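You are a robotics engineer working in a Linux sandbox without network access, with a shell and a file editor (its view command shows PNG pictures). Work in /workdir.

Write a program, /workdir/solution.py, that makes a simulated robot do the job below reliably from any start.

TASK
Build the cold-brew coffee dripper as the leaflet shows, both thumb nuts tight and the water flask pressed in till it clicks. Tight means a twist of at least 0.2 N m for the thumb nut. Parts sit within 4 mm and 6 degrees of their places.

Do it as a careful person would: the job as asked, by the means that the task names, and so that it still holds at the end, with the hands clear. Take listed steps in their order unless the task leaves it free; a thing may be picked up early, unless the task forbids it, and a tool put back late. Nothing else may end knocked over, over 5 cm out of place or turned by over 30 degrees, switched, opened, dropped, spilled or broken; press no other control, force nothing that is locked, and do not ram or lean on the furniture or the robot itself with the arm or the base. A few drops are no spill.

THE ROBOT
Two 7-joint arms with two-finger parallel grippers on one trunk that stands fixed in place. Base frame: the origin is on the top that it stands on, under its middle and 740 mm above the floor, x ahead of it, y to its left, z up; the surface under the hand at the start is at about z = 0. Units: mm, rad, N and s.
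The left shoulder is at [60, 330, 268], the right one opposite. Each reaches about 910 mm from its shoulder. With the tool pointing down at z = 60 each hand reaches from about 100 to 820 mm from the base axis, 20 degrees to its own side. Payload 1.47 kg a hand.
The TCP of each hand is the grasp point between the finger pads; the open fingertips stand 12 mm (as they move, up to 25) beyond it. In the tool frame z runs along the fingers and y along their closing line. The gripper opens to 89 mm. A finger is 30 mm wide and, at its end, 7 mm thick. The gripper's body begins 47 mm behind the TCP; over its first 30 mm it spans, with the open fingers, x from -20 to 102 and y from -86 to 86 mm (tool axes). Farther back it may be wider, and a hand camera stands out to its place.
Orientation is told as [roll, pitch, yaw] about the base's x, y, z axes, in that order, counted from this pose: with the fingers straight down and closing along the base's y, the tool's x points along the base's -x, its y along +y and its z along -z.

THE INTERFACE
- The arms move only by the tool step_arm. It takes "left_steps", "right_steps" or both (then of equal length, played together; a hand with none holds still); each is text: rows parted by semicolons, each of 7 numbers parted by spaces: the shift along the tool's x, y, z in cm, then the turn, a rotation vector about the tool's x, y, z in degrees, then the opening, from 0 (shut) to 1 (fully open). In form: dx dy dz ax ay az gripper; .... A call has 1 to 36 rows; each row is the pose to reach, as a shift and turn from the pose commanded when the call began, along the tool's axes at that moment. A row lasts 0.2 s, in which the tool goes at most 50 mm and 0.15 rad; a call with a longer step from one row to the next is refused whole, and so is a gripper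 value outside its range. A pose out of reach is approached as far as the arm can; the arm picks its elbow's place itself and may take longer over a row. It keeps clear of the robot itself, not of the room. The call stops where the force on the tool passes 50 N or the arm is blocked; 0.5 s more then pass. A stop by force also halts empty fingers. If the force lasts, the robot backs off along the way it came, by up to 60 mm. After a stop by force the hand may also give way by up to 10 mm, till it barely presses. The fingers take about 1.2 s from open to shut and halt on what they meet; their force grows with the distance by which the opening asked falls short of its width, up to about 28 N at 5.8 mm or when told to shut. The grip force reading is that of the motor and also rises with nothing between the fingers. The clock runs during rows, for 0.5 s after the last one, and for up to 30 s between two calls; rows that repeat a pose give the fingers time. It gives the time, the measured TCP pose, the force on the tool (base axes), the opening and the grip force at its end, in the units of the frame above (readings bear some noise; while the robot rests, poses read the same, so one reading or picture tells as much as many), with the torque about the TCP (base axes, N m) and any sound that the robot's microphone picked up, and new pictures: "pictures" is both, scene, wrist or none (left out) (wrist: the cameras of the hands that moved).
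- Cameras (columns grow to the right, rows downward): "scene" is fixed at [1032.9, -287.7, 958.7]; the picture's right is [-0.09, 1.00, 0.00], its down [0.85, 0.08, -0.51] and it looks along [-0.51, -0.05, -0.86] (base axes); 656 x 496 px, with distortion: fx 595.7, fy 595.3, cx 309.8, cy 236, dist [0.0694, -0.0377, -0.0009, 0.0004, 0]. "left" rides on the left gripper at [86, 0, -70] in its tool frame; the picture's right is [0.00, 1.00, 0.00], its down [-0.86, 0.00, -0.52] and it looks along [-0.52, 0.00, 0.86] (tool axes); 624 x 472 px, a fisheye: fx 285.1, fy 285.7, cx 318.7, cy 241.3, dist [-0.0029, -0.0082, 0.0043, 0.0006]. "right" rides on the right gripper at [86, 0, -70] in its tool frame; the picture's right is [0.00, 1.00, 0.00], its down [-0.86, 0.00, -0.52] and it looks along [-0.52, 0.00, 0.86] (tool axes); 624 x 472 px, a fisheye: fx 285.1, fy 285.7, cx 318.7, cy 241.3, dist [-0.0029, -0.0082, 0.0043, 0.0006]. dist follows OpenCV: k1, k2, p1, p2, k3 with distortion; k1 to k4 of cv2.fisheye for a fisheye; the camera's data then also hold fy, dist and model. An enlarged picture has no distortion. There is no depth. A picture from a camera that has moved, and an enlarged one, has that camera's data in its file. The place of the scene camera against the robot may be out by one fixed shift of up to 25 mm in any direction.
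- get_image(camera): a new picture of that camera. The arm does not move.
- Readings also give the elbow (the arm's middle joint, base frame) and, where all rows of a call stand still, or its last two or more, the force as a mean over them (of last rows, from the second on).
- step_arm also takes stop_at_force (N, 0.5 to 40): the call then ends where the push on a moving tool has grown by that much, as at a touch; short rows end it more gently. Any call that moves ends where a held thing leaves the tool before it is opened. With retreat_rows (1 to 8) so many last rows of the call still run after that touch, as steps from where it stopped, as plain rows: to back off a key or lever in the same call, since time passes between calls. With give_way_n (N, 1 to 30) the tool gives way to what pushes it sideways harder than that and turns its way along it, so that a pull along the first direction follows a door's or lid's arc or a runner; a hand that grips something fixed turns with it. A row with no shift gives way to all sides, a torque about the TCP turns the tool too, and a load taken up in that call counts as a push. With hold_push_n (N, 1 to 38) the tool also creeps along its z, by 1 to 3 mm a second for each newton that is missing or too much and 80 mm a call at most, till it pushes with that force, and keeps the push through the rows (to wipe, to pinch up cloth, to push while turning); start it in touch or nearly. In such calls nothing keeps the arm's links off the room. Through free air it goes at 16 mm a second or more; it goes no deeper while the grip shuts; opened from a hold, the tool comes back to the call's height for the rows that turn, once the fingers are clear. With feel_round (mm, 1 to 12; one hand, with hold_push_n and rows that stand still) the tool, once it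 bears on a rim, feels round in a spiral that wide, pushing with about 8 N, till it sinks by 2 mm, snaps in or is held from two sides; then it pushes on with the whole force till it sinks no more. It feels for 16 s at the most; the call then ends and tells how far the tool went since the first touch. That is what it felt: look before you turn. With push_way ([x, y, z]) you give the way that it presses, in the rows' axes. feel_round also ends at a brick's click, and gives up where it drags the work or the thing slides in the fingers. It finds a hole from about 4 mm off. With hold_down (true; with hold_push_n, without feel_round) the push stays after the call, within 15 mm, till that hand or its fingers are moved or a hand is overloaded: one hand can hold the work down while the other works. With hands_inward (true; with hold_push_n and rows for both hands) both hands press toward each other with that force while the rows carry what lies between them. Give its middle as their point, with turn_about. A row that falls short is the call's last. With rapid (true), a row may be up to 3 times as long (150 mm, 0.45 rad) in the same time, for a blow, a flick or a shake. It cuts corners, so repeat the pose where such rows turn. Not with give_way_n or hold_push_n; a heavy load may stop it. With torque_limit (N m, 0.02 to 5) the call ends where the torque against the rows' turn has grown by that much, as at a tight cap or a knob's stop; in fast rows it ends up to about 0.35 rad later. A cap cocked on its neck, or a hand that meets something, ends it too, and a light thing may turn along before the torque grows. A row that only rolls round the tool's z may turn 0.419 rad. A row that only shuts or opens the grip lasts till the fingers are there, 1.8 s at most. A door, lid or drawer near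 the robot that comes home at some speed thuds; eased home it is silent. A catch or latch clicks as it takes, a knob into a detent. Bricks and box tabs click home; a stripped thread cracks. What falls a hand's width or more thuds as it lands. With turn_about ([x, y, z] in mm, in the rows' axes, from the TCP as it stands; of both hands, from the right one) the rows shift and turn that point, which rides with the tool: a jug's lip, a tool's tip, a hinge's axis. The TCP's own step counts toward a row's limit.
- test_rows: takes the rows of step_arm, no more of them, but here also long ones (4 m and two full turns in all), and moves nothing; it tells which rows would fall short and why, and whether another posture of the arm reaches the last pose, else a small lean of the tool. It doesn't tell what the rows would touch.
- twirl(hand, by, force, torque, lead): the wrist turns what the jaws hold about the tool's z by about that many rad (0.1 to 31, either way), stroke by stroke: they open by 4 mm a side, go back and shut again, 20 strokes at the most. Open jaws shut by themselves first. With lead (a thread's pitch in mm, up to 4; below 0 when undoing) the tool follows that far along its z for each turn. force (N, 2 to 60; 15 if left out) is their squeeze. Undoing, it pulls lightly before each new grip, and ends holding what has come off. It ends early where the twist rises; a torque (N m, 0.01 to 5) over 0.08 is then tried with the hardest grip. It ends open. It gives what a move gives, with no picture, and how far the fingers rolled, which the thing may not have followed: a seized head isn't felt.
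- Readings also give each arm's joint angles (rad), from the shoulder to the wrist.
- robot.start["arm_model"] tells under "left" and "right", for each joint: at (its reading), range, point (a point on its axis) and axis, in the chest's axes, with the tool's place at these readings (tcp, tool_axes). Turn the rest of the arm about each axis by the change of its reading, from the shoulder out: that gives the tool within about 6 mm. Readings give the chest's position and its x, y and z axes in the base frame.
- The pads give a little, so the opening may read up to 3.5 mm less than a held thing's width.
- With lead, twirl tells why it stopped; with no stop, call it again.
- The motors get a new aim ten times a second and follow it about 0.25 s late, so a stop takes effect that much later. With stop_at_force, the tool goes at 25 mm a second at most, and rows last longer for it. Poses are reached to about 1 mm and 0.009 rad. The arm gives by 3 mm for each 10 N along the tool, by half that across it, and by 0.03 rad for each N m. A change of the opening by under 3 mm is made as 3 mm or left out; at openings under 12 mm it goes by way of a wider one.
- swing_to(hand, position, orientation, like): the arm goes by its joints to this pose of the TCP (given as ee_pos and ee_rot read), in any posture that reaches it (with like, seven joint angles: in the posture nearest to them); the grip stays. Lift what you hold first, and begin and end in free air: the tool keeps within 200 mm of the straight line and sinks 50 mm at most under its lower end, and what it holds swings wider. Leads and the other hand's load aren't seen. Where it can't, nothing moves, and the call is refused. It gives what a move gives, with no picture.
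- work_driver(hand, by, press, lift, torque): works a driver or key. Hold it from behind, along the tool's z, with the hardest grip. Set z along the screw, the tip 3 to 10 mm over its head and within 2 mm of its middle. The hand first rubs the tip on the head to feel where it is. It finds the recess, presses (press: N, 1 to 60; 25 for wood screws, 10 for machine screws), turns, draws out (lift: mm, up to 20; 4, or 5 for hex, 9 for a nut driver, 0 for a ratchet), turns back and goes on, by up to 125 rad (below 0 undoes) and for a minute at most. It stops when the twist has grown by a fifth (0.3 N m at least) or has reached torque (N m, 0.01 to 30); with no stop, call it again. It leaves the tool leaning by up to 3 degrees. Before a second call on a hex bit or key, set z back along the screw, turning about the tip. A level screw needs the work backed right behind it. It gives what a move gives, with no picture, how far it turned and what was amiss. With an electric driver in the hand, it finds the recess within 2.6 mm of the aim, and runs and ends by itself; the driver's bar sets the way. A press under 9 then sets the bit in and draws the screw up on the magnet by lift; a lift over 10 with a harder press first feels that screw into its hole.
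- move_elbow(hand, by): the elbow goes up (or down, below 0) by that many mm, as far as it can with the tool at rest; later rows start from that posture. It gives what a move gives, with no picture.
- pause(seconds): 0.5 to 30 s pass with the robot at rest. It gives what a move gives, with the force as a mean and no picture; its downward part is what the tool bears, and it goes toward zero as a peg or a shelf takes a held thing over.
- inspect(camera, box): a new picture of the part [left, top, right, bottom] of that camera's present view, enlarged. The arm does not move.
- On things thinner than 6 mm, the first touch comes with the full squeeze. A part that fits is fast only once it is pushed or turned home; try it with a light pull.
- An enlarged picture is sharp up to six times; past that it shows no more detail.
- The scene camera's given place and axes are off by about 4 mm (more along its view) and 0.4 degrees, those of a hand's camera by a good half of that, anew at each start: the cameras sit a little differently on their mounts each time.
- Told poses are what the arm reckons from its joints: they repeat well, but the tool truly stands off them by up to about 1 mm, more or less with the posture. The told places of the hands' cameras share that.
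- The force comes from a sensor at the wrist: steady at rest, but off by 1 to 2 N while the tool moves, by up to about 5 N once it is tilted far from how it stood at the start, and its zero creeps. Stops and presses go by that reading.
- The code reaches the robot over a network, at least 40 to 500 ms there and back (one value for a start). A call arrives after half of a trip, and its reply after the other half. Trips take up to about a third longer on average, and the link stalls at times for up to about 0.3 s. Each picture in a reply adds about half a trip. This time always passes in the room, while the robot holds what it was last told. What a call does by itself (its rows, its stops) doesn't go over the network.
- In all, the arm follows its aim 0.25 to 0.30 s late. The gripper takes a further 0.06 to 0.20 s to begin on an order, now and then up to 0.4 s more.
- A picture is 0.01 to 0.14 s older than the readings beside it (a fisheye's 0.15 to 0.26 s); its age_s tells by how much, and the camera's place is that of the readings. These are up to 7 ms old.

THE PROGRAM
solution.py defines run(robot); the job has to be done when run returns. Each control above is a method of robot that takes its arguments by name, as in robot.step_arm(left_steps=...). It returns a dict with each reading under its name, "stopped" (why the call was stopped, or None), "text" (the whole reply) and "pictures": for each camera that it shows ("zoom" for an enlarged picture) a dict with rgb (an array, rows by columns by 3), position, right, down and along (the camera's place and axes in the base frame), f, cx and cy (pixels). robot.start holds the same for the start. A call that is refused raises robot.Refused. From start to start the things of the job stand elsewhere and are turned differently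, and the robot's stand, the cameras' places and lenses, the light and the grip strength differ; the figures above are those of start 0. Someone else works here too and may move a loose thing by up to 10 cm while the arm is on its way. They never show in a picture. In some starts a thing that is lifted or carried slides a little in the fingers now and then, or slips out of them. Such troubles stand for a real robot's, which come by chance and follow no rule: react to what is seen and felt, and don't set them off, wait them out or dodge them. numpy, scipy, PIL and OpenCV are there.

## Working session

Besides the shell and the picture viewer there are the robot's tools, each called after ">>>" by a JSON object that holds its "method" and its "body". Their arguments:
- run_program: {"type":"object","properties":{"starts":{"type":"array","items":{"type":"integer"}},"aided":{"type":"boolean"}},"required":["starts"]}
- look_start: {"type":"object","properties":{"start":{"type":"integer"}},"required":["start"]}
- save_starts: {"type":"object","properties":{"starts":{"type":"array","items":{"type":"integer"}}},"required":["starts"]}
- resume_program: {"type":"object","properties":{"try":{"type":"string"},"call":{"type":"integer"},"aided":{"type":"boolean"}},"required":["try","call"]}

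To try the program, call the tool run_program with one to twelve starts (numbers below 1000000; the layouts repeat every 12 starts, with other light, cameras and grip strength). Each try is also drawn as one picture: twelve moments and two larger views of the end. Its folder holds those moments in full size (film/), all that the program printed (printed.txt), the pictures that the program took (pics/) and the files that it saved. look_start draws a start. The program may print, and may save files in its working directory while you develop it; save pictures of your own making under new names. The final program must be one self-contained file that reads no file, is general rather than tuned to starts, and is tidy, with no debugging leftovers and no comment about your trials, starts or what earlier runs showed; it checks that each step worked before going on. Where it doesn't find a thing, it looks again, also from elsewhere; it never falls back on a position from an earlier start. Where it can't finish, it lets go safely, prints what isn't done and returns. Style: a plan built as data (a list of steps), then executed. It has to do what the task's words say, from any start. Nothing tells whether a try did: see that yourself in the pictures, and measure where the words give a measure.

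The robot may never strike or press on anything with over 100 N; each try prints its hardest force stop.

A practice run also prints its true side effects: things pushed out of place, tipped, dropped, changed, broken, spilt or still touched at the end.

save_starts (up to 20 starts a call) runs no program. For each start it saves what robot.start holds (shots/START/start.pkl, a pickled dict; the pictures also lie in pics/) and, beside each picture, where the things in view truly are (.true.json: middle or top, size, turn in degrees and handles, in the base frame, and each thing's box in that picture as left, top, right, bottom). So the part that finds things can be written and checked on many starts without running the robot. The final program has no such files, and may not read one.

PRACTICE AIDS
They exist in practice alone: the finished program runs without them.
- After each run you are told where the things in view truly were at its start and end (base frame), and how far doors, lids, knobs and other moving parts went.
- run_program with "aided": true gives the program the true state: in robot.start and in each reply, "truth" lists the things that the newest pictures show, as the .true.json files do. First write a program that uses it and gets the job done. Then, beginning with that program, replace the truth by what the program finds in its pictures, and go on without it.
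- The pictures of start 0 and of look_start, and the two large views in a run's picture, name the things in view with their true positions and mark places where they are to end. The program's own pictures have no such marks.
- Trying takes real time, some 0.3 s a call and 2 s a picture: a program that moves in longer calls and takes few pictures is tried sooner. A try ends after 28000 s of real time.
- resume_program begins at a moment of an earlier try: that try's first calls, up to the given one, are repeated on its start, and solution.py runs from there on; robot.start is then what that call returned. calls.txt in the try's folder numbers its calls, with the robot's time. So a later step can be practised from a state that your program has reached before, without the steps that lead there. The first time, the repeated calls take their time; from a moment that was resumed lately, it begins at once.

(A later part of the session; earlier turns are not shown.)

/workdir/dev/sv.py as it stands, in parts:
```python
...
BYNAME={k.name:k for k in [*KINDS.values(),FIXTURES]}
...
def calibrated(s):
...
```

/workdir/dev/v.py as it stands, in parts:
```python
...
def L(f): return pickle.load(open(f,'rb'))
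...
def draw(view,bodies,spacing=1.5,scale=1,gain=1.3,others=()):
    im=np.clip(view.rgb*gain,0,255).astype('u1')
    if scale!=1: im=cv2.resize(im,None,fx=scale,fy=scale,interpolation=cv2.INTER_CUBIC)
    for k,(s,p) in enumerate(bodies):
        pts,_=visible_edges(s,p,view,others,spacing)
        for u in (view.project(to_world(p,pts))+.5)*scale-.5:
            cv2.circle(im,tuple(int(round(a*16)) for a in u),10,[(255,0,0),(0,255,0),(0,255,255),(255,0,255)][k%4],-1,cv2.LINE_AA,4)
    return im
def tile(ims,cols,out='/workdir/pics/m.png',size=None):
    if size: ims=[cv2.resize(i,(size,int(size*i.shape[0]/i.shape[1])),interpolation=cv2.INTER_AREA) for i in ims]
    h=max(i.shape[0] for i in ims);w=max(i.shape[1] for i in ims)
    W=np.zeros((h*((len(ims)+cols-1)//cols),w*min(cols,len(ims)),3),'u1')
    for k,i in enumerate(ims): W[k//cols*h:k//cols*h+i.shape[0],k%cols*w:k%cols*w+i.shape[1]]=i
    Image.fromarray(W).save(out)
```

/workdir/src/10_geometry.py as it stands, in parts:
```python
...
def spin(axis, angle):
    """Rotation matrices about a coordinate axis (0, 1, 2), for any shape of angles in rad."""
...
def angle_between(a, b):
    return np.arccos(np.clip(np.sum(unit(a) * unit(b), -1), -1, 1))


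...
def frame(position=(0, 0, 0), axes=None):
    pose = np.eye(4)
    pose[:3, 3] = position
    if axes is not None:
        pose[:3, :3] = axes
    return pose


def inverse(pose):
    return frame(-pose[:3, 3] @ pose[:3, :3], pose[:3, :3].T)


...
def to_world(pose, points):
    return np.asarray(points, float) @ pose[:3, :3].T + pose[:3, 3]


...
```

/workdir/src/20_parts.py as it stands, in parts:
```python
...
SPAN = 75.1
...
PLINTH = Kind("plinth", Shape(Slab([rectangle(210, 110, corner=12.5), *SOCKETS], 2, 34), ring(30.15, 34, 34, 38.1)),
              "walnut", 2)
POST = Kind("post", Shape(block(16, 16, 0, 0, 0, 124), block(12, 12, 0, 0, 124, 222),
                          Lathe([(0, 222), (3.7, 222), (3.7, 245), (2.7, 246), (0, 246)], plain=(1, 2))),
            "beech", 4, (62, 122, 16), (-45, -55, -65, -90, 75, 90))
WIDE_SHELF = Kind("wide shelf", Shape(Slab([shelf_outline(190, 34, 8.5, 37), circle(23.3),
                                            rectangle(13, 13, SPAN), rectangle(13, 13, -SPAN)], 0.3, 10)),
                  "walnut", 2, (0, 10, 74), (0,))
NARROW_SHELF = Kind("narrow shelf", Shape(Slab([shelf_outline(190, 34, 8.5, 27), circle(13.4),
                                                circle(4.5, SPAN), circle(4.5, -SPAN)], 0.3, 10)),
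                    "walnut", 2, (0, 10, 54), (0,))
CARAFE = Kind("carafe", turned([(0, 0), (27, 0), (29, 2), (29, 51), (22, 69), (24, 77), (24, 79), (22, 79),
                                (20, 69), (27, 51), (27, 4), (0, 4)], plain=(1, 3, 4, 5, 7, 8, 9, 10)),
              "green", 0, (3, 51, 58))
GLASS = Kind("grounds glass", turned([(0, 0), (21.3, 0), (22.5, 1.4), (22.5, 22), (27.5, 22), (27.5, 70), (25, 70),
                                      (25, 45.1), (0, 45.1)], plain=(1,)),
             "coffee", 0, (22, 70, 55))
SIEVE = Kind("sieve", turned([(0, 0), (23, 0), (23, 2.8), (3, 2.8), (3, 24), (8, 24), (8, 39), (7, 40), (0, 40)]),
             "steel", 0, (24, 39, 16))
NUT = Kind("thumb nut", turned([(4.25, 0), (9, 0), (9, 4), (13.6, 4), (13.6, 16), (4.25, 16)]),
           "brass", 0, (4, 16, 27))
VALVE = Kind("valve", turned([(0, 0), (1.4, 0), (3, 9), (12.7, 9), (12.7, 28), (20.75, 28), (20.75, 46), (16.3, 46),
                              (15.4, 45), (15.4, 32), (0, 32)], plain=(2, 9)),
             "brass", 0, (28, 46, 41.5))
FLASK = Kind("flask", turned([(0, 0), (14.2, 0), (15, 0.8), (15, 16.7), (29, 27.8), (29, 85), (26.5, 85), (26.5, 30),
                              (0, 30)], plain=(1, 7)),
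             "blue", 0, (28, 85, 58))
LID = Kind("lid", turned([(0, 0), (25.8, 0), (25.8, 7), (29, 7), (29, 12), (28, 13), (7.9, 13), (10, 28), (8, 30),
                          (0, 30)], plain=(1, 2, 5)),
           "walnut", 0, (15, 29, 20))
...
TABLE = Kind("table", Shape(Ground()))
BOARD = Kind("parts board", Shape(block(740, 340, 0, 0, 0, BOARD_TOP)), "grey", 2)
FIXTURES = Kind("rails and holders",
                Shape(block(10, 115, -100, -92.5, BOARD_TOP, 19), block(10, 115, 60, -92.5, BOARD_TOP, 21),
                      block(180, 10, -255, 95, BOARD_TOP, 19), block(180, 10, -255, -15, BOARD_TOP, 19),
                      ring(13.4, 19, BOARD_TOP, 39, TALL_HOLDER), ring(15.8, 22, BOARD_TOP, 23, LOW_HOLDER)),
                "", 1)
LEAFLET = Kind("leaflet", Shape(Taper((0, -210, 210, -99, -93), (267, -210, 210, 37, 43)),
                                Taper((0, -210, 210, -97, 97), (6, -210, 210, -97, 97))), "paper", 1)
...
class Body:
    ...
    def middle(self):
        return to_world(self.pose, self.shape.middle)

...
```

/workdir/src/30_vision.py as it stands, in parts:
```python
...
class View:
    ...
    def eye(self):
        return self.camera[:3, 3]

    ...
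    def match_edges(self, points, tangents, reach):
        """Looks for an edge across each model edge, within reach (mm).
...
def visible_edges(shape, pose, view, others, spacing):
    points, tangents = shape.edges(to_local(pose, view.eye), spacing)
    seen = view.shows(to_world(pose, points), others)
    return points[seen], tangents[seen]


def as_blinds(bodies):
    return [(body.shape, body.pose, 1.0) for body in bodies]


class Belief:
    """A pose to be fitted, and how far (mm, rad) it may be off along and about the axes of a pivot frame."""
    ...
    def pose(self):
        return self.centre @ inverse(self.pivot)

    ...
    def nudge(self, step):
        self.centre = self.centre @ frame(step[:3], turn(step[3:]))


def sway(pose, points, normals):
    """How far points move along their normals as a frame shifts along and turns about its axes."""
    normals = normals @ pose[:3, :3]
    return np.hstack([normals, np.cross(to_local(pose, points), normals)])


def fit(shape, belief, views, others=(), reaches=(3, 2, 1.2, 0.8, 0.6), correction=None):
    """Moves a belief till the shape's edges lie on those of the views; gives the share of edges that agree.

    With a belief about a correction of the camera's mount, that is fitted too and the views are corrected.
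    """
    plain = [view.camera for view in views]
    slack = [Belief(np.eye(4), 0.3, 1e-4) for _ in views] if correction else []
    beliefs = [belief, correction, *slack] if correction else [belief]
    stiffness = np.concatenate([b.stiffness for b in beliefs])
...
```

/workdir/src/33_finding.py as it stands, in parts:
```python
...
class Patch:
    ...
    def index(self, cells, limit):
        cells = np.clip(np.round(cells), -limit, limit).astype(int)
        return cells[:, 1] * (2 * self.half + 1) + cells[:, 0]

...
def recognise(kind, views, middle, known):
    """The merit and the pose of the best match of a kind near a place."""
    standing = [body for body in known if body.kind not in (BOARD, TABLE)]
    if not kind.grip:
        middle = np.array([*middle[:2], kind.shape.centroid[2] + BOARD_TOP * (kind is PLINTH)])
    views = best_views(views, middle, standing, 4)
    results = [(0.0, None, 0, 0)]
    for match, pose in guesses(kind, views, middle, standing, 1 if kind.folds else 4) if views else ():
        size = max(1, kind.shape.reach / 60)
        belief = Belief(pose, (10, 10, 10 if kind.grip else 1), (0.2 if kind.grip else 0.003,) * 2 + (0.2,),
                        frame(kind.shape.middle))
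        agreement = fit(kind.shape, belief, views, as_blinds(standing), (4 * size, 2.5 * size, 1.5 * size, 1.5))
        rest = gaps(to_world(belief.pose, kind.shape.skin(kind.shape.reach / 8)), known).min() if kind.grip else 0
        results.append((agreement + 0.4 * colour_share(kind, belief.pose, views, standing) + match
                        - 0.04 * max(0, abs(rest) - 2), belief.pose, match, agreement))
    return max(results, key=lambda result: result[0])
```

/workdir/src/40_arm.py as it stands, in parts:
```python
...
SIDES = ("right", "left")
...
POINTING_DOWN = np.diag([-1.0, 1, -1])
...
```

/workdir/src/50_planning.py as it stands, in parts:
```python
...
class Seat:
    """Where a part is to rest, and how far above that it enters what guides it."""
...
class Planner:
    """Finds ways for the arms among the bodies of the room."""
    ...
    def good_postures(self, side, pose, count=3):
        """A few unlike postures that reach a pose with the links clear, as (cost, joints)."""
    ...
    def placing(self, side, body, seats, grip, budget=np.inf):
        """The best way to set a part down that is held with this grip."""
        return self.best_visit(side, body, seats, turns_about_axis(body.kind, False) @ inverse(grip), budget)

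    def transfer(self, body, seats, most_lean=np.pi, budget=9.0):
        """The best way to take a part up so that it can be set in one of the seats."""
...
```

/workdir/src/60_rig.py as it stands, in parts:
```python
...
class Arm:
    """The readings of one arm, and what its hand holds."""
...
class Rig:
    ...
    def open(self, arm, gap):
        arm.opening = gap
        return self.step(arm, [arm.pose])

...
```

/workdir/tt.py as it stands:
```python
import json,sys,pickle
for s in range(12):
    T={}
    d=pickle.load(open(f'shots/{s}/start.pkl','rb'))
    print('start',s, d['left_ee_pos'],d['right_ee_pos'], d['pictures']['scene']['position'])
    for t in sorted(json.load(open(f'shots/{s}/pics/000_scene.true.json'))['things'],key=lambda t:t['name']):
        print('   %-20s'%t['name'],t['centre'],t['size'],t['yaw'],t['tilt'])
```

```bash
cd /workdir; cat dev/v.py dev/sv.py dev/t5.py dev/survey0.py dev/fake.py; python3 tt.py | head -60
```

```text
import sys,glob,pickle
from PIL import Image, ImageDraw
exec(''.join(open(f).read() for f in sorted(glob.glob('/workdir/src/*.py'))))
np.set_printoptions(precision=3,suppress=True,linewidth=160)
def L(f): return pickle.load(open(f,'rb'))
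def told(p): return frame(p['position'],Rotation.from_matrix(np.array([p['right'],p['down'],p['along']]).T).as_matrix())
def draw(view,bodies,spacing=1.5,scale=1,gain=1.3,others=()):
    im=np.clip(view.rgb*gain,0,255).astype('u1')
    if scale!=1: im=cv2.resize(im,None,fx=scale,fy=scale,interpolation=cv2.INTER_CUBIC)
    for k,(s,p) in enumerate(bodies):
        pts,_=visible_edges(s,p,view,others,spacing)
        for u in (view.project(to_world(p,pts))+.5)*scale-.5:
            cv2.circle(im,tuple(int(round(a*16)) for a in u),10,[(255,0,0),(0,255,0),(0,255,255),(255,0,255)][k%4],-1,cv2.LINE_AA,4)
    return im
def tile(ims,cols,out='/workdir/pics/m.png',size=None):
    if size: ims=[cv2.resize(i,(size,int(size*i.shape[0]/i.shape[1])),interpolation=cv2.INTER_AREA) for i in ims]
    h=max(i.shape[0] for i in ims);w=max(i.shape[1] for i in ims)
    W=np.zeros((h*((len(ims)+cols-1)//cols),w*min(cols,len(ims)),3),'u1')
    for k,i in enumerate(ims): W[k//cols*h:k//cols*h+i.shape[0],k%cols*w:k%cols*w+i.shape[1]]=i
    Image.fromarray(W).save(out)
from v import *
def load(run):
    out=[]
    for e in L(f'/workdir/runs/{run}/survey.pkl'):
        pic=dict(rgb=cv2.imdecode(e['png'],1),f=e['f'][0],fy=e['f'][1],cx=e['c'][0],cy=e['c'][1],model=e['model'],dist=e['dist'])
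        blinds=[(b.shape,b.pose,3.0) for b in ROBOT]
        for s,(pose,q,gap) in e['arms'].items():
            blinds.append((hand(gap).shape,pose,1.2) if s==e['cam'] else (Shape(Balls(*whole_arm(s,q))),np.eye(4),15.))
        v=View(pic,e['camera'],blinds,USUAL_GREY); v.tag=e['tag']; v.cam=e['cam']; out.append(v)
    return out
import json,time
RUNS={int(r.split('start')[1])%12:r.split('/')[-1] for r in glob.glob('/workdir/runs/009_*')+glob.glob('/workdir/runs/010_*')}
KINDS={'stepped post':POST,'small carafe':CARAFE,'wide shelf':WIDE_SHELF,'narrow shelf':NARROW_SHELF,'grounds glass':GLASS,'drip sieve':SIEVE,'drip valve':VALVE,'flask lid':LID,'thumb nut':NUT,'water flask':FLASK,'dripper plinth':PLINTH,'dripper leaflet':LEAFLET,'dripper parts board':BOARD}
BYNAME={k.name:k for k in [*KINDS.values(),FIXTURES]}
BP=frame((396,-226,0),spin(2,np.radians(135)))
def truth(s):
    out=[]
    for c in ('scene','left','right'):
        for t in json.load(open(f'/workdir/shots/{s}/pics/000_{c}.true.json'))['things']:
            if t['name'] in KINDS and not any(o['centre']==t['centre'] for o in out): out.append(t)
    return out
def calibrated(s):
    V=load(RUNS[s]); P=frame((354,-269,11),BP[:3,:3]); info={}
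    for cam in ('right','left'):
        vs=[v for v in V if v.tag=='cal' and v.cam==cam]
        cor=Belief(np.eye(4),3,.007); b=Belief(P,(5,5,5),(.003,.003,.05)) if cam=='right' else Belief(P,1,.003)
        a=fit(PLINTH.shape,b,vs,(),(7,5,3,2,1.2,.8,.6),cor)
        info[cam]=(a,b.pose,cor.departure)
        if cam=='right': P=b.pose
        for v in V:
            if v.cam==cam and v.tag!='cal': v.camera=v.camera@cor.pose
    return V,P,info
from sv import *
REF=L('ref.pkl')
def grey_of(vs,board):
    rng=np.random.default_rng(0); p=to_world(board,np.c_[rng.uniform(-360,360,1500),rng.uniform(-160,160,1500),np.full(1500,11)])
    return np.median(np.vstack([v.sample(tones(v,.8),v.project(p[v.shows(p)])) for v in vs]),0)
def one(s):
    V,P,info=calibrated(s); out=[]
    vs=[v for v in V if v.tag=='wide' and v.cam=='right']; g=grey_of(vs,BP)
    for v in vs: v.grey=g
    ref=[Body(BYNAME[n],p) for n,p,a in REF[s]]; board=[b for b in ref if b.kind is BOARD][0]
    known=[Body(TABLE,board.pose),board,Body(FIXTURES,board.pose),*[b for b in ref if b.kind is LEAFLET],*ROBOT]
    t=time.time(); poll=Poll(vs,board.pose,(530,340),[b for b in known if b.kind is LEAFLET]); out.append('%d poll %.1f'%(s,time.time()-t))
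    for k,n in ((PLINTH,1),(WIDE_SHELF,1),(NARROW_SHELF,1),(POST,1),(POST,1),(FLASK,1),(LID,1),(GLASS,1),(CARAFE,1),(VALVE,1),(NUT,1),(NUT,1),(SIEVE,1)):
        t=time.time(); res=[]
        for sp in poll.spots(k,known,n+3):
            m,p,ma,ag=recognise(k,vs,sp,known)
            if p is None: continue
            b=Body(k,p); r=min([r for r in ref if r.kind is k],key=lambda r:np.linalg.norm(r.middle-b.middle))
            ax=0 if k.folds==2 else 2; an=np.degrees(angle_between(p[:3,ax],r.pose[:3,ax])); an=min(an,180-an) if k.folds==2 else an
            res.append((m,np.linalg.norm(r.middle-b.middle),an,b,ma,ag))
            if sum(r[0]>1.35 for r in res)>=1: break
        best=sorted(res,key=lambda r:-r[0])[:n]
        known+=[r[3] for r in best]
        out.append('  %s %-13s %4.1fs '%('BAD' if len(best)<n or any(r[1]>3 or r[2]>6 for r in best) else '   ',k.name,time.time()-t)+' | '.join('%.2f %.0f %.0f (%.2f %.2f)'%(r[:3]+r[4:]) for r in res))
    return '\n'.join(out)
if __name__=='__main__':
    from multiprocessing import Pool
    for r in Pool(2).imap(one,[int(a) for a in sys.argv[1:]]): print(r)
import pickle
def run(robot):
    bodies=[]
    rig=Rig(robot,bodies)
    B=frame((396,-226,0),spin(2,np.radians(135)))
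    truth={t['name']:t for t in robot.start['truth']}
    lf=truth.get('dripper leaflet',{'centre':[380,-680,0],'yaw':135})
    board=Body(BOARD,B); plinth=Body(PLINTH,frame((354,-269,11),B[:3,:3]))
    bodies+=[board,plinth,Body(LEAFLET,frame((*lf['centre'][:2],0),spin(2,np.radians(lf['yaw']))))]
    crowd=Body(Kind('x',Shape(block(900,520,0,0,0,90))),B)
    bodies.append(crowd)
    log=[]
    def keep(tag,cam,v):
        if v is None: return
        log.append(dict(tag=tag,cam=cam,png=cv2.imencode('.png',v.rgb)[1],f=v.focal,c=v.centre,model=v.model,dist=v.dist,camera=v.camera,arms={s:(a.pose,a.joints,a.gap) for s,a in rig.arms.items()}))
    for cam in rig.lenses: keep('start',cam,rig.view(cam,rig.lenses[cam]))
    R,Lf=rig.arms['right'],rig.arms['left']
    def park(arm):
        s=1 if arm.side=='left' else -1
        pose=frame((250,520,330) if s>0 else (130,-600,400),spin(2,np.radians(90 if s>0 else 90))@POINTING_DOWN)
        rig.swing(arm,rig.planner.good_postures(arm.side,pose)[0][1])
    def look(arm,pt,d,el,az):
        q=rig.planner.vantage(arm,np.array(pt,float),d,np.radians(el),np.radians(az),[crowd,plinth,board])
        if q is None: print('no vantage',pt); return False
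        t0=rig.robot.pause(seconds=.5)['time']; q0=arm.joints
        try: rig.swing(arm,q)
        except Setback as e: print(e); return False
        print(arm.side,np.round(pt),arm.pose[:3,3].round(),np.abs(q-arm.joints).max().round(2),np.abs(q-q0).max().round(2),round(rig.robot.pause(seconds=.5)['time']-t0,1))
        return True
    park(Lf)
    pp=to_world(plinth.pose,plinth.shape.corners)
    for el,az in ((80,180),(55,225),(55,135),(55,45),(55,-45)):
        if look(R,plinth.middle,290,el,az):
            keep('cal','right',rig.close_up('right',pp)); keep('wide','right',rig.picture('right'))
    for (u,v),el,az in (((-250,-90),75,180),((50,-130),70,200),((290,-70),70,-90),((290,130),65,0),((290,0),50,45),((230,130),50,100)):
        if look(R,to_world(B,(u,v,20)),330,el,az):
            keep('wide','right',rig.picture('right'))
    park(R)
    keep('wide','scene',rig.picture('scene'))
    for u in (-280,0,280):
        for v in (-120,130):
            keep('tile','scene',rig.close_up('scene',to_world(B,np.array([(u+a*170,v+b*150,z) for a in (-1,1) for b in (-1,1) for z in (0,70)]))))
    for el,az in ((70,135),(50,90),(50,180),(50,45)):
        if look(Lf,plinth.middle,290,el,az):
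            keep('cal','left',rig.close_up('left',pp)); keep('wide','left',rig.picture('left'))
    pickle.dump(log,open('survey.pkl','wb'))
"""kinematic stand-in for the robot, to shake out code"""
from v import *
import json,time
class Fake:
    class Refused(Exception): pass
    def __init__(s,n):
        s.start=L(f'/workdir/shots/{n}/start.pkl'); s.start['truth']=json.load(open(f'/workdir/shots/{n}/pics/000_scene.true.json'))['things']
        s.r=dict(s.start); s.n=0
    def swing_to(s,hand,position,orientation,like):
        s.r[hand+'_ee_pos']=position; s.r[hand+'_ee_rot']=orientation; s.r[hand+'_joint angles']=like; s.n+=1; s.r['time']+=1; return s.r
    def pause(s,seconds): return s.r
    def get_image(s,camera): return s.r
    def inspect(s,camera,box): return {'pictures':{'zoom':s.r['pictures'][camera]}}
start 0 [462.0, -18.3, 364.9] [404.9, -496.9, 285.1] [1032.9 -287.7  958.7]
   drip sieve           [378.0, 0.0, 31.0] [46.0, 46.0, 40.0] -56.0 0
   drip valve           [170.0, -218.0, 34.0] [42.0, 42.0, 46.0] -98.0 0
   dripper leaflet      [377.0, -683.0, 133.0] [420.0, 193.0, 265.0] 137.0 0
   dripper parts board  [396.0, -226.0, 20.0] [740.0, 340.0, 39.0] 135.0 0
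   dripper plinth       [354.0, -269.0, 30.0] [210.0, 110.0, 38.0] 135.0 0
   flask lid            [77.0, -112.0, 26.0] [58.0, 58.0, 30.0] 15.0 0
   grounds glass        [225.0, -95.0, 46.0] [55.0, 55.0, 70.0] 175.0 0
   narrow shelf         [587.0, -474.0, 24.0] [190.0, 54.0, 10.0] -135.0 0
   small carafe         [196.0, -309.0, 44.0] [58.0, 58.0, 79.0] 161.0 13
   stepped post         [438.0, -184.0, 27.0] [16.0, 16.0, 246.0] 51.0 90
   stepped post         [484.0, -138.0, 27.0] [16.0, 16.0, 246.0] 51.0 90
   thumb nut            [709.0, -375.0, 19.0] [27.0, 27.0, 16.0] -100.0 0
   thumb nut            [697.0, -249.0, 8.0] [27.0, 27.0, 16.0] 62.0 0
   water flask          [200.0, 70.0, 40.0] [58.0, 58.0, 85.0] -165.0 90
   wide shelf           [509.0, -396.0, 24.0] [190.0, 74.0, 10.0] -135.0 0
start 1 [317.2, -43.7, 370.3] [346.9, -539.1, 354.1] [1160.2 -420.4  878.4]
   drip sieve           [185.0, -153.0, 31.0] [46.0, 46.0, 40.0] -174.0 0
   drip valve           [246.0, 11.0, 34.0] [42.0, 42.0, 46.0] -59.0 0
   dripper leaflet      [402.0, -713.0, 133.0] [420.0, 193.0, 265.0] 140.0 0
   dripper parts board  [396.0, -226.0, 20.0] [740.0, 340.0, 39.0] 135.0 0
   dripper plinth       [354.0, -269.0, 30.0] [210.0, 110.0, 38.0] 135.0 0
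   flask lid            [113.0, -85.0, 26.0] [58.0, 58.0, 30.0] 135.0 0
   grounds glass        [262.0, -85.0, 46.0] [55.0, 55.0, 70.0] 135.0 0
   narrow shelf         [587.0, -474.0, 24.0] [190.0, 54.0, 10.0] -135.0 0
   small carafe         [127.0, -230.0, 45.0] [58.0, 58.0, 79.0] -125.0 17
   stepped post         [438.0, -184.0, 27.0] [16.0, 16.0, 246.0] 51.0 90
   stepped post         [484.0, -138.0, 27.0] [16.0, 16.0, 246.0] 51.0 90
   thumb nut            [450.0, -21.0, 8.0] [27.0, 27.0, 16.0] 45.0 0
   thumb nut            [629.0, -232.0, 19.0] [27.0, 27.0, 16.0] 2.0 0
   water flask          [328.0, -30.0, 40.0] [58.0, 58.0, 85.0] 175.0 90
   wide shelf           [509.0, -396.0, 24.0] [190.0, 74.0, 10.0] -135.0 0
start 2 [463.0, -5.3, 355.0] [440.2, -495.8, 264.8] [1072.7 -215.2  901.5]
   drip sieve           [456.0, -25.0, 27.0] [46.0, 46.0, 40.0] -176.0 23
   drip valve           [356.0, 86.0, 17.0] [42.0, 42.0, 46.0] 23.0 67
   dripper leaflet      [388.0, -686.0, 133.0] [420.0, 193.0, 265.0] 137.0 0
   dripper parts board  [396.0, -226.0, 20.0] [740.0, 340.0, 39.0] 135.0 0
   dripper plinth       [354.0, -269.0, 30.0] [210.0, 110.0, 38.0] 135.0 0
   flask lid            [149.0, -45.0, 26.0] [58.0, 58.0, 30.0] 82.0 0
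   grounds glass        [203.0, 93.0, 46.0] [55.0, 55.0, 70.0] 11.0 0
   narrow shelf         [587.0, -474.0, 24.0] [190.0, 54.0, 10.0] -135.0 0
   small carafe         [83.0, -130.0, 50.0] [58.0, 58.0, 79.0] 120.0 0
   stepped post         [438.0, -184.0, 27.0] [16.0, 16.0, 246.0] 52.0 90
   stepped post         [484.0, -138.0, 27.0] [16.0, 16.0, 246.0] 52.0 90
   thumb nut            [371.0, -424.0, 19.0] [27.0, 27.0, 16.0] -159.0 0
   thumb nut            [718.0, -283.0, 8.0] [27.0, 27.0, 16.0] -159.0 0
   water flask          [178.0, -292.0, 32.0] [58.0, 58.0, 85.0] -112.0 63
   wide shelf           [509.0, -396.0, 24.0] [190.0, 74.0, 10.0] -135.0 0
start 3 [384.4, -73.3, 302.9] [341.9, -519.6, 370.0] [1517.6 -488.6  944.3]
   drip sieve           [403.0, 32.0, 26.0] [46.0, 46.0, 40.0] 128.0 19
   drip valve           [91.0, -181.0, 23.0] [42.0, 42.0, 46.0] -117.0 0
   dripper leaflet      [376.0, -657.0, 133.0] [420.0, 193.0, 265.0] 135.0 0
   dripper parts board  [396.0, -226.0, 20.0] [740.0, 340.0, 39.0] 135.0 0
   dripper plinth       [354.0, -269.0, 30.0] [210.0, 110.0, 38.0] 135.0 0
   flask lid            [185.0, 123.0, 20.0] [58.0, 58.0, 30.0] -166.0 14
   grounds glass        [334.0, -28.0, 46.0] [55.0, 55.0, 70.0] 79.0 0
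   narrow shelf         [587.0, -474.0, 24.0] [190.0, 54.0, 10.0] -135.0 0
   small carafe         [165.0, -144.0, 50.0] [58.0, 58.0, 79.0] -52.0 0
   stepped post         [438.0, -184.0, 27.0] [16.0, 16.0, 246.0] 53.0 90
   stepped post         [484.0, -138.0, 27.0] [16.0, 16.0, 246.0] 53.0 90
```

View /workdir/start0/pics/000_scene.png

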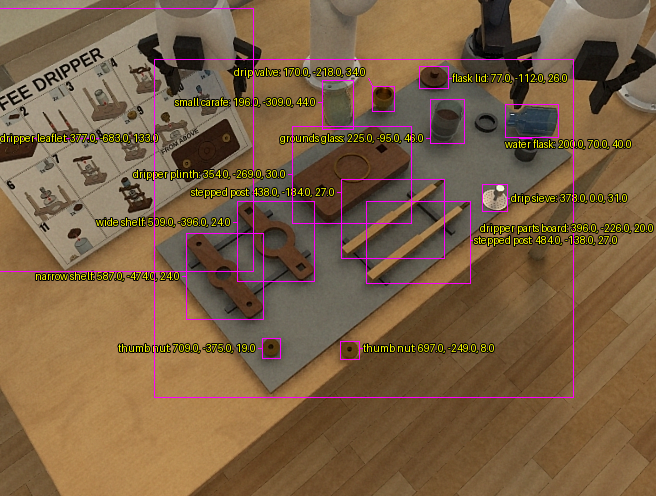

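```bash
cd /workdir; cat > dev/t6.py <<'EOF'
from sv import *
REF=L('ref.pkl')
def world(s):
    ref=[Body(BYNAME[n],p) for n,p,a in REF[s]]; board=[b for b in ref if b.kind is BOARD][0]
    bodies=[Body(TABLE,board.pose),*ref]
    if not any(b.kind is FIXTURES for b in ref): bodies.append(Body(FIXTURES,board.pose))
    if not any(b.kind is LEAFLET for b in ref): bodies.append(Body(LEAFLET,frame((348,-666,0),spin(2,np.radians(140)))))
    st=L(f'/workdir/shots/{s}/start.pkl'); arms={k:Arm(k,st) for k in SIDES}; pl=Planner(bodies,arms)
    park={}
    for k,p in (('left',(250,520,330)),('right',(130,-600,400))):
        arms[k].joints=pl.good_postures(k,frame(p,spin(2,np.pi/2)@POINTING_DOWN))[0][1]
    return bodies,pl
F=6
SEQ=[(POST,(SPAN,0,F),28),(POST,(-SPAN,0,F),28),(CARAFE,(0,0,34),4),(WIDE_SHELF,(0,0,F+124),122),(GLASS,(0,0,F+112),22),(SIEVE,(0,0,F+157.1),25),
 (NARROW_SHELF,(0,0,F+222),24),(NUT,(SPAN,0,F+232),14),(NUT,(-SPAN,0,F+232),14),(VALVE,(0,0,F+204),28),(FLASK,(0,0,F+236),14),(LID,(0,0,F+314),7)]
def one(s):
    bodies,pl=world(s); P=[b for b in bodies if b.kind is PLINTH][0]; out=[]
    for k,at,entry in SEQ:
        b=[b for b in bodies if b.kind is k and not b.fitted][0]; seat=Seat(P.pose@frame(at),entry); t=time.time()
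        v=pl.transfer(b,[seat],0 if k is NUT else np.pi)
        if v:
            p=pl.placing(v.side,b,[seat],v.grip); tool=inverse(v.grip); lean=np.degrees(np.arctan2(v.grip[0,2]*-1,-v.grip[2,2]))
            out.append('%d %-13s tilt%4.0f %-5s lean%4.0f z%5.1f op%3.0f/%3.0f cost %.1f %.1f  down%4.0f %.1fs'%(s,k.name,np.degrees(b.tilt),v.side,-lean,tool[2,3],v.opening,p.opening,v.cost,p.cost,np.degrees(angle_between(v.pose[:3,2],-Z)),time.time()-t))
        else: out.append('%d %-13s tilt%4.0f NONE at %s %.1fs'%(s,k.name,np.degrees(b.tilt),b.middle.round(),time.time()-t))
        b.pose=seat.pose; b.fitted=True
    return '\n'.join(out)
if __name__=='__main__':
    from multiprocessing import Pool
    for r in Pool(2).imap(one,[int(a) for a in sys.argv[1:]]): print(r)
EOF
cd dev; export OMP_NUM_THREADS=1 OPENBLAS_NUM_THREADS=1; timeout 550 python3 t6.py 0 2
```

```text
0 post          tilt  90 right lean -65 z 95.7 op 42/ 42 cost 0.3 0.1  down  25 0.5s
0 post          tilt  90 right lean -65 z 94.0 op 42/ 42 cost 0.9 0.2  down  25 0.5s
0 carafe        tilt  13 right lean -45 z 47.3 op 84/ 74 cost 0.2 0.3  down  46 1.2s
0 wide shelf    tilt   1 right lean   0 z 15.3 op 89/ 89 cost 0.6 0.1  down   1 0.7s
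0 grounds glass tilt   1 right lean   0 z 57.8 op 81/ 81 cost 0.1 0.1  down   1 0.5s
0 sieve         tilt   1 right lean   0 z 52.0 op 42/ 42 cost 0.1 0.6  down   1 8.5s
0 narrow shelf  tilt   0 right lean   0 z 20.0 op 80/ 80 cost 0.3 0.1  down   0 0.3s
0 thumb nut     tilt   3 right lean   0 z 28.8 op 53/ 53 cost 1.3 0.4  down   3 0.4s
0 thumb nut     tilt   1 right lean   0 z 28.8 op 53/ 53 cost 1.1 0.4  down   1 0.2s
0 valve         tilt   1 right lean   0 z 57.7 op 68/ 68 cost 0.4 0.2  down   1 10.7s
0 flask         tilt  91 right lean -60 z 55.6 op 84/ 84 cost 0.5 0.1  down  34 0.9s
0 lid           tilt   2 right lean   0 z 37.0 op 46/ 46 cost 0.5 0.2  down   2 2.6s
2 post          tilt  90 right lean -65 z 94.0 op 42/ 42 cost 0.9 0.1  down  25 0.4s
2 post          tilt  90 right lean -65 z 94.0 op 42/ 42 cost 0.6 0.2  down  25 0.4s
2 carafe        tilt   1 right lean -45 z 47.3 op 84/ 74 cost 0.2 0.3  down  46 1.9s
2 wide shelf    tilt   1 right lean   0 z 15.3 op 89/ 89 cost 0.6 0.1  down   1 0.8s
2 grounds glass tilt   0 right lean   0 z 57.8 op 81/ 81 cost 0.1 0.1  down   0 0.2s
2 sieve         tilt  23 right lean   0 z 52.0 op 42/ 42 cost 0.2 0.6  down  23 9.0s
2 narrow shelf  tilt   0 right lean   0 z 20.0 op 80/ 80 cost 0.3 0.1  down   0 0.3s
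2 thumb nut     tilt   2 right lean   0 z 28.8 op 53/ 53 cost 0.8 0.5  down   2 0.9s
2 thumb nut     tilt   2 NONE at [ 718. -284.    8.] 0.0s
2 valve         tilt  66 right lean -60 z 59.3 op 68/ 68 cost 0.3 0.3  down   6 5.9s
2 flask         tilt  62 right lean -30 z 87.9 op 84/ 84 cost 0.5 0.1  down  40 2.9s
2 lid           tilt   2 right lean   0 z 37.0 op 46/ 46 cost 0.2 0.2  down   2 0.6s
```

```bash
cd /workdir/dev; export OMP_NUM_THREADS=1 OPENBLAS_NUM_THREADS=1; timeout 570 python3 t6.py 1 3 4 5 6 7 8 9 10 11 | grep -v "post\|shelf"
```

```text
1 carafe        tilt  17 right lean -45 z 47.3 op 84/ 74 cost 0.4 0.3  down  32 1.9s
1 grounds glass tilt   1 right lean   0 z 57.8 op 81/ 81 cost 0.1 0.1  down   1 0.2s
1 sieve         tilt   3 right lean -30 z 48.6 op 42/ 25 cost 0.1 1.1  down  32 16.0s
1 thumb nut     tilt   3 NONE at [451. -19.   7.] 0.0s
1 thumb nut     tilt   1 right lean   0 z 28.8 op 53/ 53 cost 0.8 0.4  down   1 0.2s
1 valve         tilt   1 right lean   0 z 57.7 op 68/ 68 cost 0.1 0.2  down   1 3.8s
1 flask         tilt  92 right lean -60 z 55.6 op 84/ 84 cost 0.2 0.1  down  32 0.3s
1 lid           tilt   1 right lean   0 z 37.0 op 46/ 46 cost 0.5 0.2  down   1 1.9s
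3 carafe        tilt   1 right lean -45 z 47.3 op 84/ 74 cost 0.4 0.3  down  46 3.1s
3 grounds glass tilt   0 right lean   0 z 57.8 op 81/ 81 cost 0.1 0.1  down   0 0.2s
3 sieve         tilt  20 right lean   0 z 52.0 op 42/ 42 cost 0.1 0.6  down  20 6.6s
3 thumb nut     tilt   2 right lean   0 z 28.8 op 53/ 53 cost 1.3 0.4  down   2 0.2s
3 thumb nut     tilt  25 NONE at [515. -93.  10.] 0.0s
3 valve         tilt   1 right lean   0 z 57.7 op 68/ 68 cost 0.5 0.2  down   1 10.6s
3 flask         tilt  90 right lean -75 z 54.4 op 84/ 84 cost 0.2 0.1  down  15 1.3s
3 lid           tilt  14 right lean   0 z 37.0 op 46/ 46 cost 0.1 0.2  down  14 0.4s
4 carafe        tilt  13 right lean -45 z 47.3 op 84/ 74 cost 0.4 0.3  down  43 1.6s
4 grounds glass tilt   1 right lean   0 z 57.8 op 81/ 81 cost 0.3 0.1  down   1 0.3s
4 sieve         tilt   1 right lean   0 z 52.0 op 42/ 42 cost 0.1 0.6  down   1 8.2s
4 thumb nut     tilt   2 right lean   0 z 28.8 op 53/ 53 cost 1.0 0.4  down   2 0.3s
4 thumb nut     tilt   3 right lean   0 z 28.8 op 53/ 53 cost 1.4 0.4  down   3 0.1s
4 valve         tilt   1 right lean   0 z 57.7 op 68/ 68 cost 0.1 0.2  down   1 4.8s
4 flask         tilt  89 right lean -30 z 81.8 op 84/ 84 cost 0.4 0.1  down  59 0.4s
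4 lid           tilt   1 right lean   0 z 37.0 op 46/ 46 cost 0.5 0.2  down   1 2.2s
5 carafe        tilt  90 NONE at [ 188. -342.   30.] 5.3s
5 grounds glass tilt   0 right lean   0 z 57.8 op 81/ 81 cost 0.1 0.1  down   0 0.4s
5 sieve         tilt  14 right lean   0 z 52.0 op 42/ 42 cost 0.1 0.6  down  14 7.2s
5 thumb nut     tilt   1 right lean   0 z 28.8 op 53/ 53 cost 0.9 0.4  down   1 0.2s
5 thumb nut     tilt   2 right lean   0 z 28.8 op 53/ 53 cost 0.8 0.4  down   2 0.2s
5 valve         tilt  67 right lean -60 z 61.3 op 68/ 68 cost 0.3 0.3  down  26 3.4s
5 flask         tilt  91 right lean -90 z 50.5 op 74/ 84 cost 0.4 0.2  down  30 1.7s
5 lid           tilt  16 right lean -15 z 41.3 op 46/ 46 cost 0.4 0.2  down  19 5.1s
6 carafe        tilt   0 right lean -45 z 47.3 op 84/ 74 cost 0.2 0.3  down  45 2.0s
6 grounds glass tilt   3 right lean   0 z 57.8 op 81/ 81 cost 0.1 0.1  down   3 0.4s
6 sieve         tilt   2 right lean   0 z 52.0 op 42/ 42 cost 0.1 0.6  down   2 6.4s
6 thumb nut     tilt   2 right lean   0 z 28.8 op 53/ 53 cost 0.8 0.4  down   2 0.2s
6 thumb nut     tilt  44 NONE at [ 713. -286.    8.] 0.0s
6 valve         tilt   1 right lean   0 z 57.7 op 68/ 68 cost 0.2 0.2  down   1 6.4s
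6 flask         tilt  90 right lean -75 z 54.4 op 84/ 84 cost 0.6 0.1  down  33 1.2s
6 lid           tilt  19 right lean -15 z 41.3 op 46/ 46 cost 0.4 0.2  down  14 4.2s
7 carafe        tilt   1 right lean -45 z 47.3 op 84/ 74 cost 0.3 0.3  down  45 2.0s
7 grounds glass tilt   1 right lean   0 z 57.8 op 81/ 81 cost 0.1 0.1  down   1 0.1s
7 sieve         tilt   1 right lean -30 z 48.6 op 42/ 25 cost 0.1 1.1  down  30 16.6s
7 thumb nut     tilt   2 NONE at [ 586. -158.    9.] 0.0s
7 thumb nut     tilt  24 NONE at [ 627. -203.   12.] 0.0s
7 valve         tilt   1 right lean   0 z 57.7 op 68/ 68 cost 0.1 0.2  down   1 4.5s
7 flask         tilt  91 right lean -60 z 55.6 op 84/ 84 cost 0.5 0.1  down  31 1.0s
7 lid           tilt   6 right lean -45 z 41.4 op 46/ 46 cost 0.2 0.2  down  39 4.2s
8 carafe        tilt  14 right lean -45 z 47.3 op 84/ 74 cost 0.3 0.3  down  43 1.2s
8 grounds glass tilt   1 right lean -15 z 59.1 op 81/ 81 cost 0.1 0.2  down  16 0.8s
8 sieve         tilt  26 right lean -30 z 48.6 op 42/ 25 cost 0.1 1.0  down  22 6.1s
8 thumb nut     tilt  25 NONE at [507. -81.  11.] 0.0s
8 thumb nut     tilt   2 NONE at [ 766. -332.    9.] 0.0s
8 valve         tilt   1 right lean   0 z 57.7 op 68/ 68 cost 0.4 0.2  down   1 8.6s
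8 flask         tilt  90 right lean -30 z 81.8 op 84/ 84 cost 0.4 0.1  down  60 0.3s
8 lid           tilt   1 right lean   0 z 37.0 op 46/ 46 cost 0.1 0.2  down   1 0.3s
9 carafe        tilt   7 right lean -45 z 47.3 op 84/ 74 cost 0.3 0.3  down  38 1.2s
9 grounds glass tilt  90 right lean -90 z 64.0 op 81/ 81 cost 0.1 0.3  down   0 3.4s
9 sieve         tilt   1 right lean   0 z 52.0 op 42/ 42 cost 0.1 0.6  down   1 6.2s
9 thumb nut     tilt 179 NONE at [ 772. -429.    9.] 0.0s
9 thumb nut     tilt 178 NONE at [ 605. -150.    9.] 0.0s
9 valve         tilt   1 right lean   0 z 57.7 op 68/ 68 cost 0.1 0.3  down   1 3.8s
9 flask         tilt  92 right lean -60 z 55.6 op 84/ 84 cost 0.2 0.1  down  32 0.3s
9 lid           tilt  15 right lean -30 z 38.6 op 46/ 46 cost 0.4 0.4  down  39 6.2s
10 carafe        tilt   2 right lean -45 z 47.3 op 84/ 74 cost 0.2 0.3  down  44 1.7s
10 grounds glass tilt   1 right lean   0 z 57.8 op 81/ 81 cost 0.1 0.1  down   1 0.1s
10 sieve         tilt  21 right lean   0 z 52.0 op 42/ 42 cost 0.1 0.6  down  21 7.7s
10 thumb nut     tilt   3 right lean   0 z 28.8 op 53/ 53 cost 1.0 0.4  down   3 0.3s
10 thumb nut     tilt   2 right lean   0 z 28.8 op 53/ 53 cost 1.1 0.4  down   2 0.3s
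10 valve         tilt  95 right lean -60 z 56.9 op 68/ 68 cost 0.7 0.4  down  35 3.0s
10 flask         tilt  88 right lean -75 z 54.4 op 84/ 84 cost 0.3 0.1  down  13 1.4s
10 lid           tilt  20 right lean -30 z 39.4 op 46/ 46 cost 0.4 0.3  down  30 3.4s
11 carafe        tilt  14 right lean -45 z 47.3 op 84/ 74 cost 0.3 0.3  down  31 1.5s
11 grounds glass tilt   0 right lean   0 z 57.8 op 81/ 81 cost 0.2 0.1  down   0 0.3s
11 sieve         tilt   1 right lean   0 z 52.0 op 42/ 42 cost 0.1 0.6  down   1 8.0s
11 thumb nut     tilt   3 right lean   0 z 28.8 op 53/ 53 cost 1.5 0.4  down   3 0.1s
11 thumb nut     tilt   2 right lean   0 z 28.8 op 53/ 53 cost 0.9 0.4  down   2 0.2s
11 valve         tilt  67 right lean -60 z 59.3 op 68/ 68 cost 0.2 0.3  down  15 3.4s
11 flask         tilt  63 right lean -60 z 55.6 op 84/ 84 cost 0.4 0.1  down  26 1.1s
11 lid           tilt   2 right lean   0 z 37.0 op 46/ 46 cost 0.6 0.2  down   2 2.2s
```

```bash
cd /workdir; python3 - <<'EOF'
import re
s=open('src/30_vision.py').read()
i=s.index('def fit(')
s=s[:i]+'''def fit(items, views, others=(), reaches=(3, 2, 1.2, 0.8, 0.6), slack=None, correction=None):
    """Moves the beliefs of (shape, belief) items till their edges lie on those of the views.

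    Gives for each the share of its edges that agree. Slack is how far (mm) each view's camera may be off, and
    correction a belief about the mount that they share; the views are then corrected too.
    """
    plain = [view.camera for view in views]
    mount = correction or Belief(np.eye(4), 1e-3, 1e-5)
    slips = [Belief(np.eye(4), play, 1e-4) for play in slack or ()]
    beliefs = [*(belief for _, belief in items), *([mount, *slips] if slips else [])]
    stiffness = np.concatenate([belief.stiffness for belief in beliefs])
    agreement = np.zeros(len(items))
    for reach in reaches:
        rows = []
        for (i, (shape, belief)), (k, view) in itertools.product(enumerate(items), enumerate(views)):
            cover = [*others, *((s, b.pose, 0.5) for s, b in items if b is not belief)]
            points, tangents = visible_edges(shape, belief.pose, view, cover, np.clip(shape.reach / 60, 1.2, 5))
            if len(points) < 8:
                continue
            points = to_world(belief.pose, points)
            normals, offsets, pixel, distinct = view.match_edges(points, tangents @ belief.pose[:3, :3].T, reach)
            jacobian = np.zeros((len(points), len(beliefs), 6))
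            jacobian[:, i] = sway(belief.centre, points, normals)
            if slips:
                jacobian[:, len(items)] = jacobian[:, len(items) + 1 + k] = -sway(view.camera, points, normals)
            trust = distinct * min(1, 150 / len(points)) / (0.1 ** 2 + (0.7 * pixel) ** 2)
            rows.append((jacobian.reshape(len(points), -1), offsets, pixel, distinct, trust, np.full(len(points), i)))
        if not rows:
            return np.zeros(len(items))
        jacobian, offsets, pixel, distinct, trust, owner = (np.concatenate(column) for column in zip(*rows))
        pull = stiffness * np.concatenate([belief.departure for belief in beliefs])
        step = np.zeros(len(stiffness))
        for k in range(8):
            scale = np.maximum(np.hypot(0.5 * pixel, 0.12), reach / 2 * 0.8 ** k)
            weights = trust / (1 + ((offsets - jacobian @ step) / scale) ** 2) ** 2
            step = np.linalg.solve(jacobian.T @ (jacobian * weights[:, None]) + np.diag(stiffness),
                                   jacobian.T @ (weights * offsets) - pull)
        for belief, part in zip(beliefs, step.reshape(-1, 6)):
            belief.nudge(part)
        for view, camera, slip in zip(views, plain, slips):
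            view.camera = camera @ mount.pose @ slip.pose
        agreeing = distinct * (np.abs(offsets - jacobian @ step) < np.hypot(0.8 * pixel, 0.3))
        agreement = np.bincount(owner, agreeing, len(items)) / (np.bincount(owner, minlength=len(items)) + 5)
    return agreement
'''
open('src/30_vision.py','w').write(s)
s=open('src/33_finding.py').read()
s=s.replace("agreement = fit(kind.shape, belief, views, as_blinds(standing), (4 * size, 2.5 * size, 1.5 * size, 1.5))","agreement, = fit([(kind.shape, belief)], views, as_blinds(standing), (4 * size, 2.5 * size, 1.5 * size, 1.5))")
open('src/33_finding.py','w').write(s)
s=open('dev/sv.py').read()
s=s.replace("a=fit(PLINTH.shape,b,vs,(),(7,5,3,2,1.2,.8,.6),cor)","a,=fit([(PLINTH.shape,b)],vs,(),(7,5,3,2,1.2,.8,.6),[.3]*len(vs),cor)")
open('dev/sv.py','w').write(s)
EOF
cd dev; cat > t7.py <<'EOF'
from sv import *
REF=L('ref.pkl')
ims=[]
for s in (0,3,9,5):
    V,P,info=calibrated(s); print(s,{k:(round(v[0],2),v[2]) for k,v in info.items()},P[:3,3])
    ref=[Body(BYNAME[n],p) for n,p,a in REF[s]]
    print([(n,round(a,2)) for n,p,a in REF[s]])
    v=[v for v in V if v.tag=='wide' and v.cam=='scene'][0]
    print(v.eye)
    ims.append(draw(v,[(b.shape,b.pose) for b in ref],6))
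tile(ims,2)
EOF
python3 t7.py
```

```text
0 {'right': (np.float64(0.92), array([-1.234,  0.646, -6.277, -0.001, -0.002,  0.   ])), 'left': (np.float64(0.9), array([-0.127,  2.292, -1.674, -0.   ,  0.007, -0.004]))} [ 354.774 -269.61    11.763]
[('post', np.float32(0.79)), ('post', np.float32(0.86)), ('carafe', np.float32(0.67)), ('wide shelf', np.float32(0.83)), ('grounds glass', np.float32(0.58)), ('sieve', np.float32(0.62)), ('narrow shelf', np.float32(0.84)), ('valve', np.float32(0.67)), ('lid', np.float32(0.66)), ('thumb nut', np.float32(0.86)), ('thumb nut', np.float32(0.85)), ('flask', np.float32(0.61)), ('leaflet', 0), ('plinth', 0), ('parts board', 0)]
[1032.9 -287.7  958.7]
3 {'right': (np.float64(0.9), array([-1.386,  0.847, -2.541,  0.   ,  0.002,  0.003])), 'left': (np.float64(0.91), array([ 0.498, -0.107, -1.874, -0.002, -0.002,  0.003]))} [ 352.327 -270.343   10.496]
[('post', np.float32(0.55)), ('post', np.float32(0.79)), ('carafe', np.float32(0.53)), ('wide shelf', np.float32(0.79)), ('grounds glass', np.float32(0.6)), ('sieve', np.float32(0.62)), ('narrow shelf', np.float32(0.82)), ('valve', np.float32(0.63)), ('lid', np.float32(0.73)), ('thumb nut', np.float32(0.7)), ('thumb nut', np.float32(0.7)), ('flask', np.float32(0.54)), ('leaflet', 0), ('parts board', 0), ('plinth', 0)]
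[1093.8 -638.5  787.2]
9 {'right': (np.float64(0.9), array([-1.333, -1.177, -0.911, -0.001, -0.   , -0.001])), 'left': (np.float64(0.88), array([ 2.135,  1.628, -4.903, -0.001, -0.002,  0.006]))} [ 352.177 -269.84    11.647]
[('post', np.float32(0.69)), ('post', np.float32(0.79)), ('carafe', np.float32(0.62)), ('wide shelf', np.float32(0.83)), ('grounds glass', np.float32(0.61)), ('sieve', np.float32(0.56)), ('narrow shelf', np.float32(0.76)), ('valve', np.float32(0.66)), ('lid', np.float32(0.62)), ('thumb nut', np.float32(0.5)), ('thumb nut', np.float32(0.64)), ('flask', np.float32(0.5)), ('parts board', 0), ('plinth', 0)]
[1164.7 -380.2 1263.8]
5 {'right': (np.float64(0.92), array([-2.13 ,  0.032, -1.351, -0.003,  0.002,  0.001])), 'left': (np.float64(0.9), array([-0.227, -0.571, -3.234, -0.002, -0.001, -0.003]))} [ 353.086 -267.433   12.202]
[('post', np.float32(0.79)), ('post', np.float32(0.85)), ('carafe', np.float32(0.51)), ('wide shelf', np.float32(0.84)), ('grounds glass', np.float32(0.5)), ('sieve', np.float32(0.65)), ('narrow shelf', np.float32(0.83)), ('valve', np.float32(0.63)), ('lid', np.float32(0.59)), ('thumb nut', np.float32(0.77)), ('thumb nut', np.float32(0.79)), ('flask', np.float32(0.6)), ('leaflet', 0), ('plinth', 0), ('parts board', 0)]
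[548.6 433.2 987.7]
```

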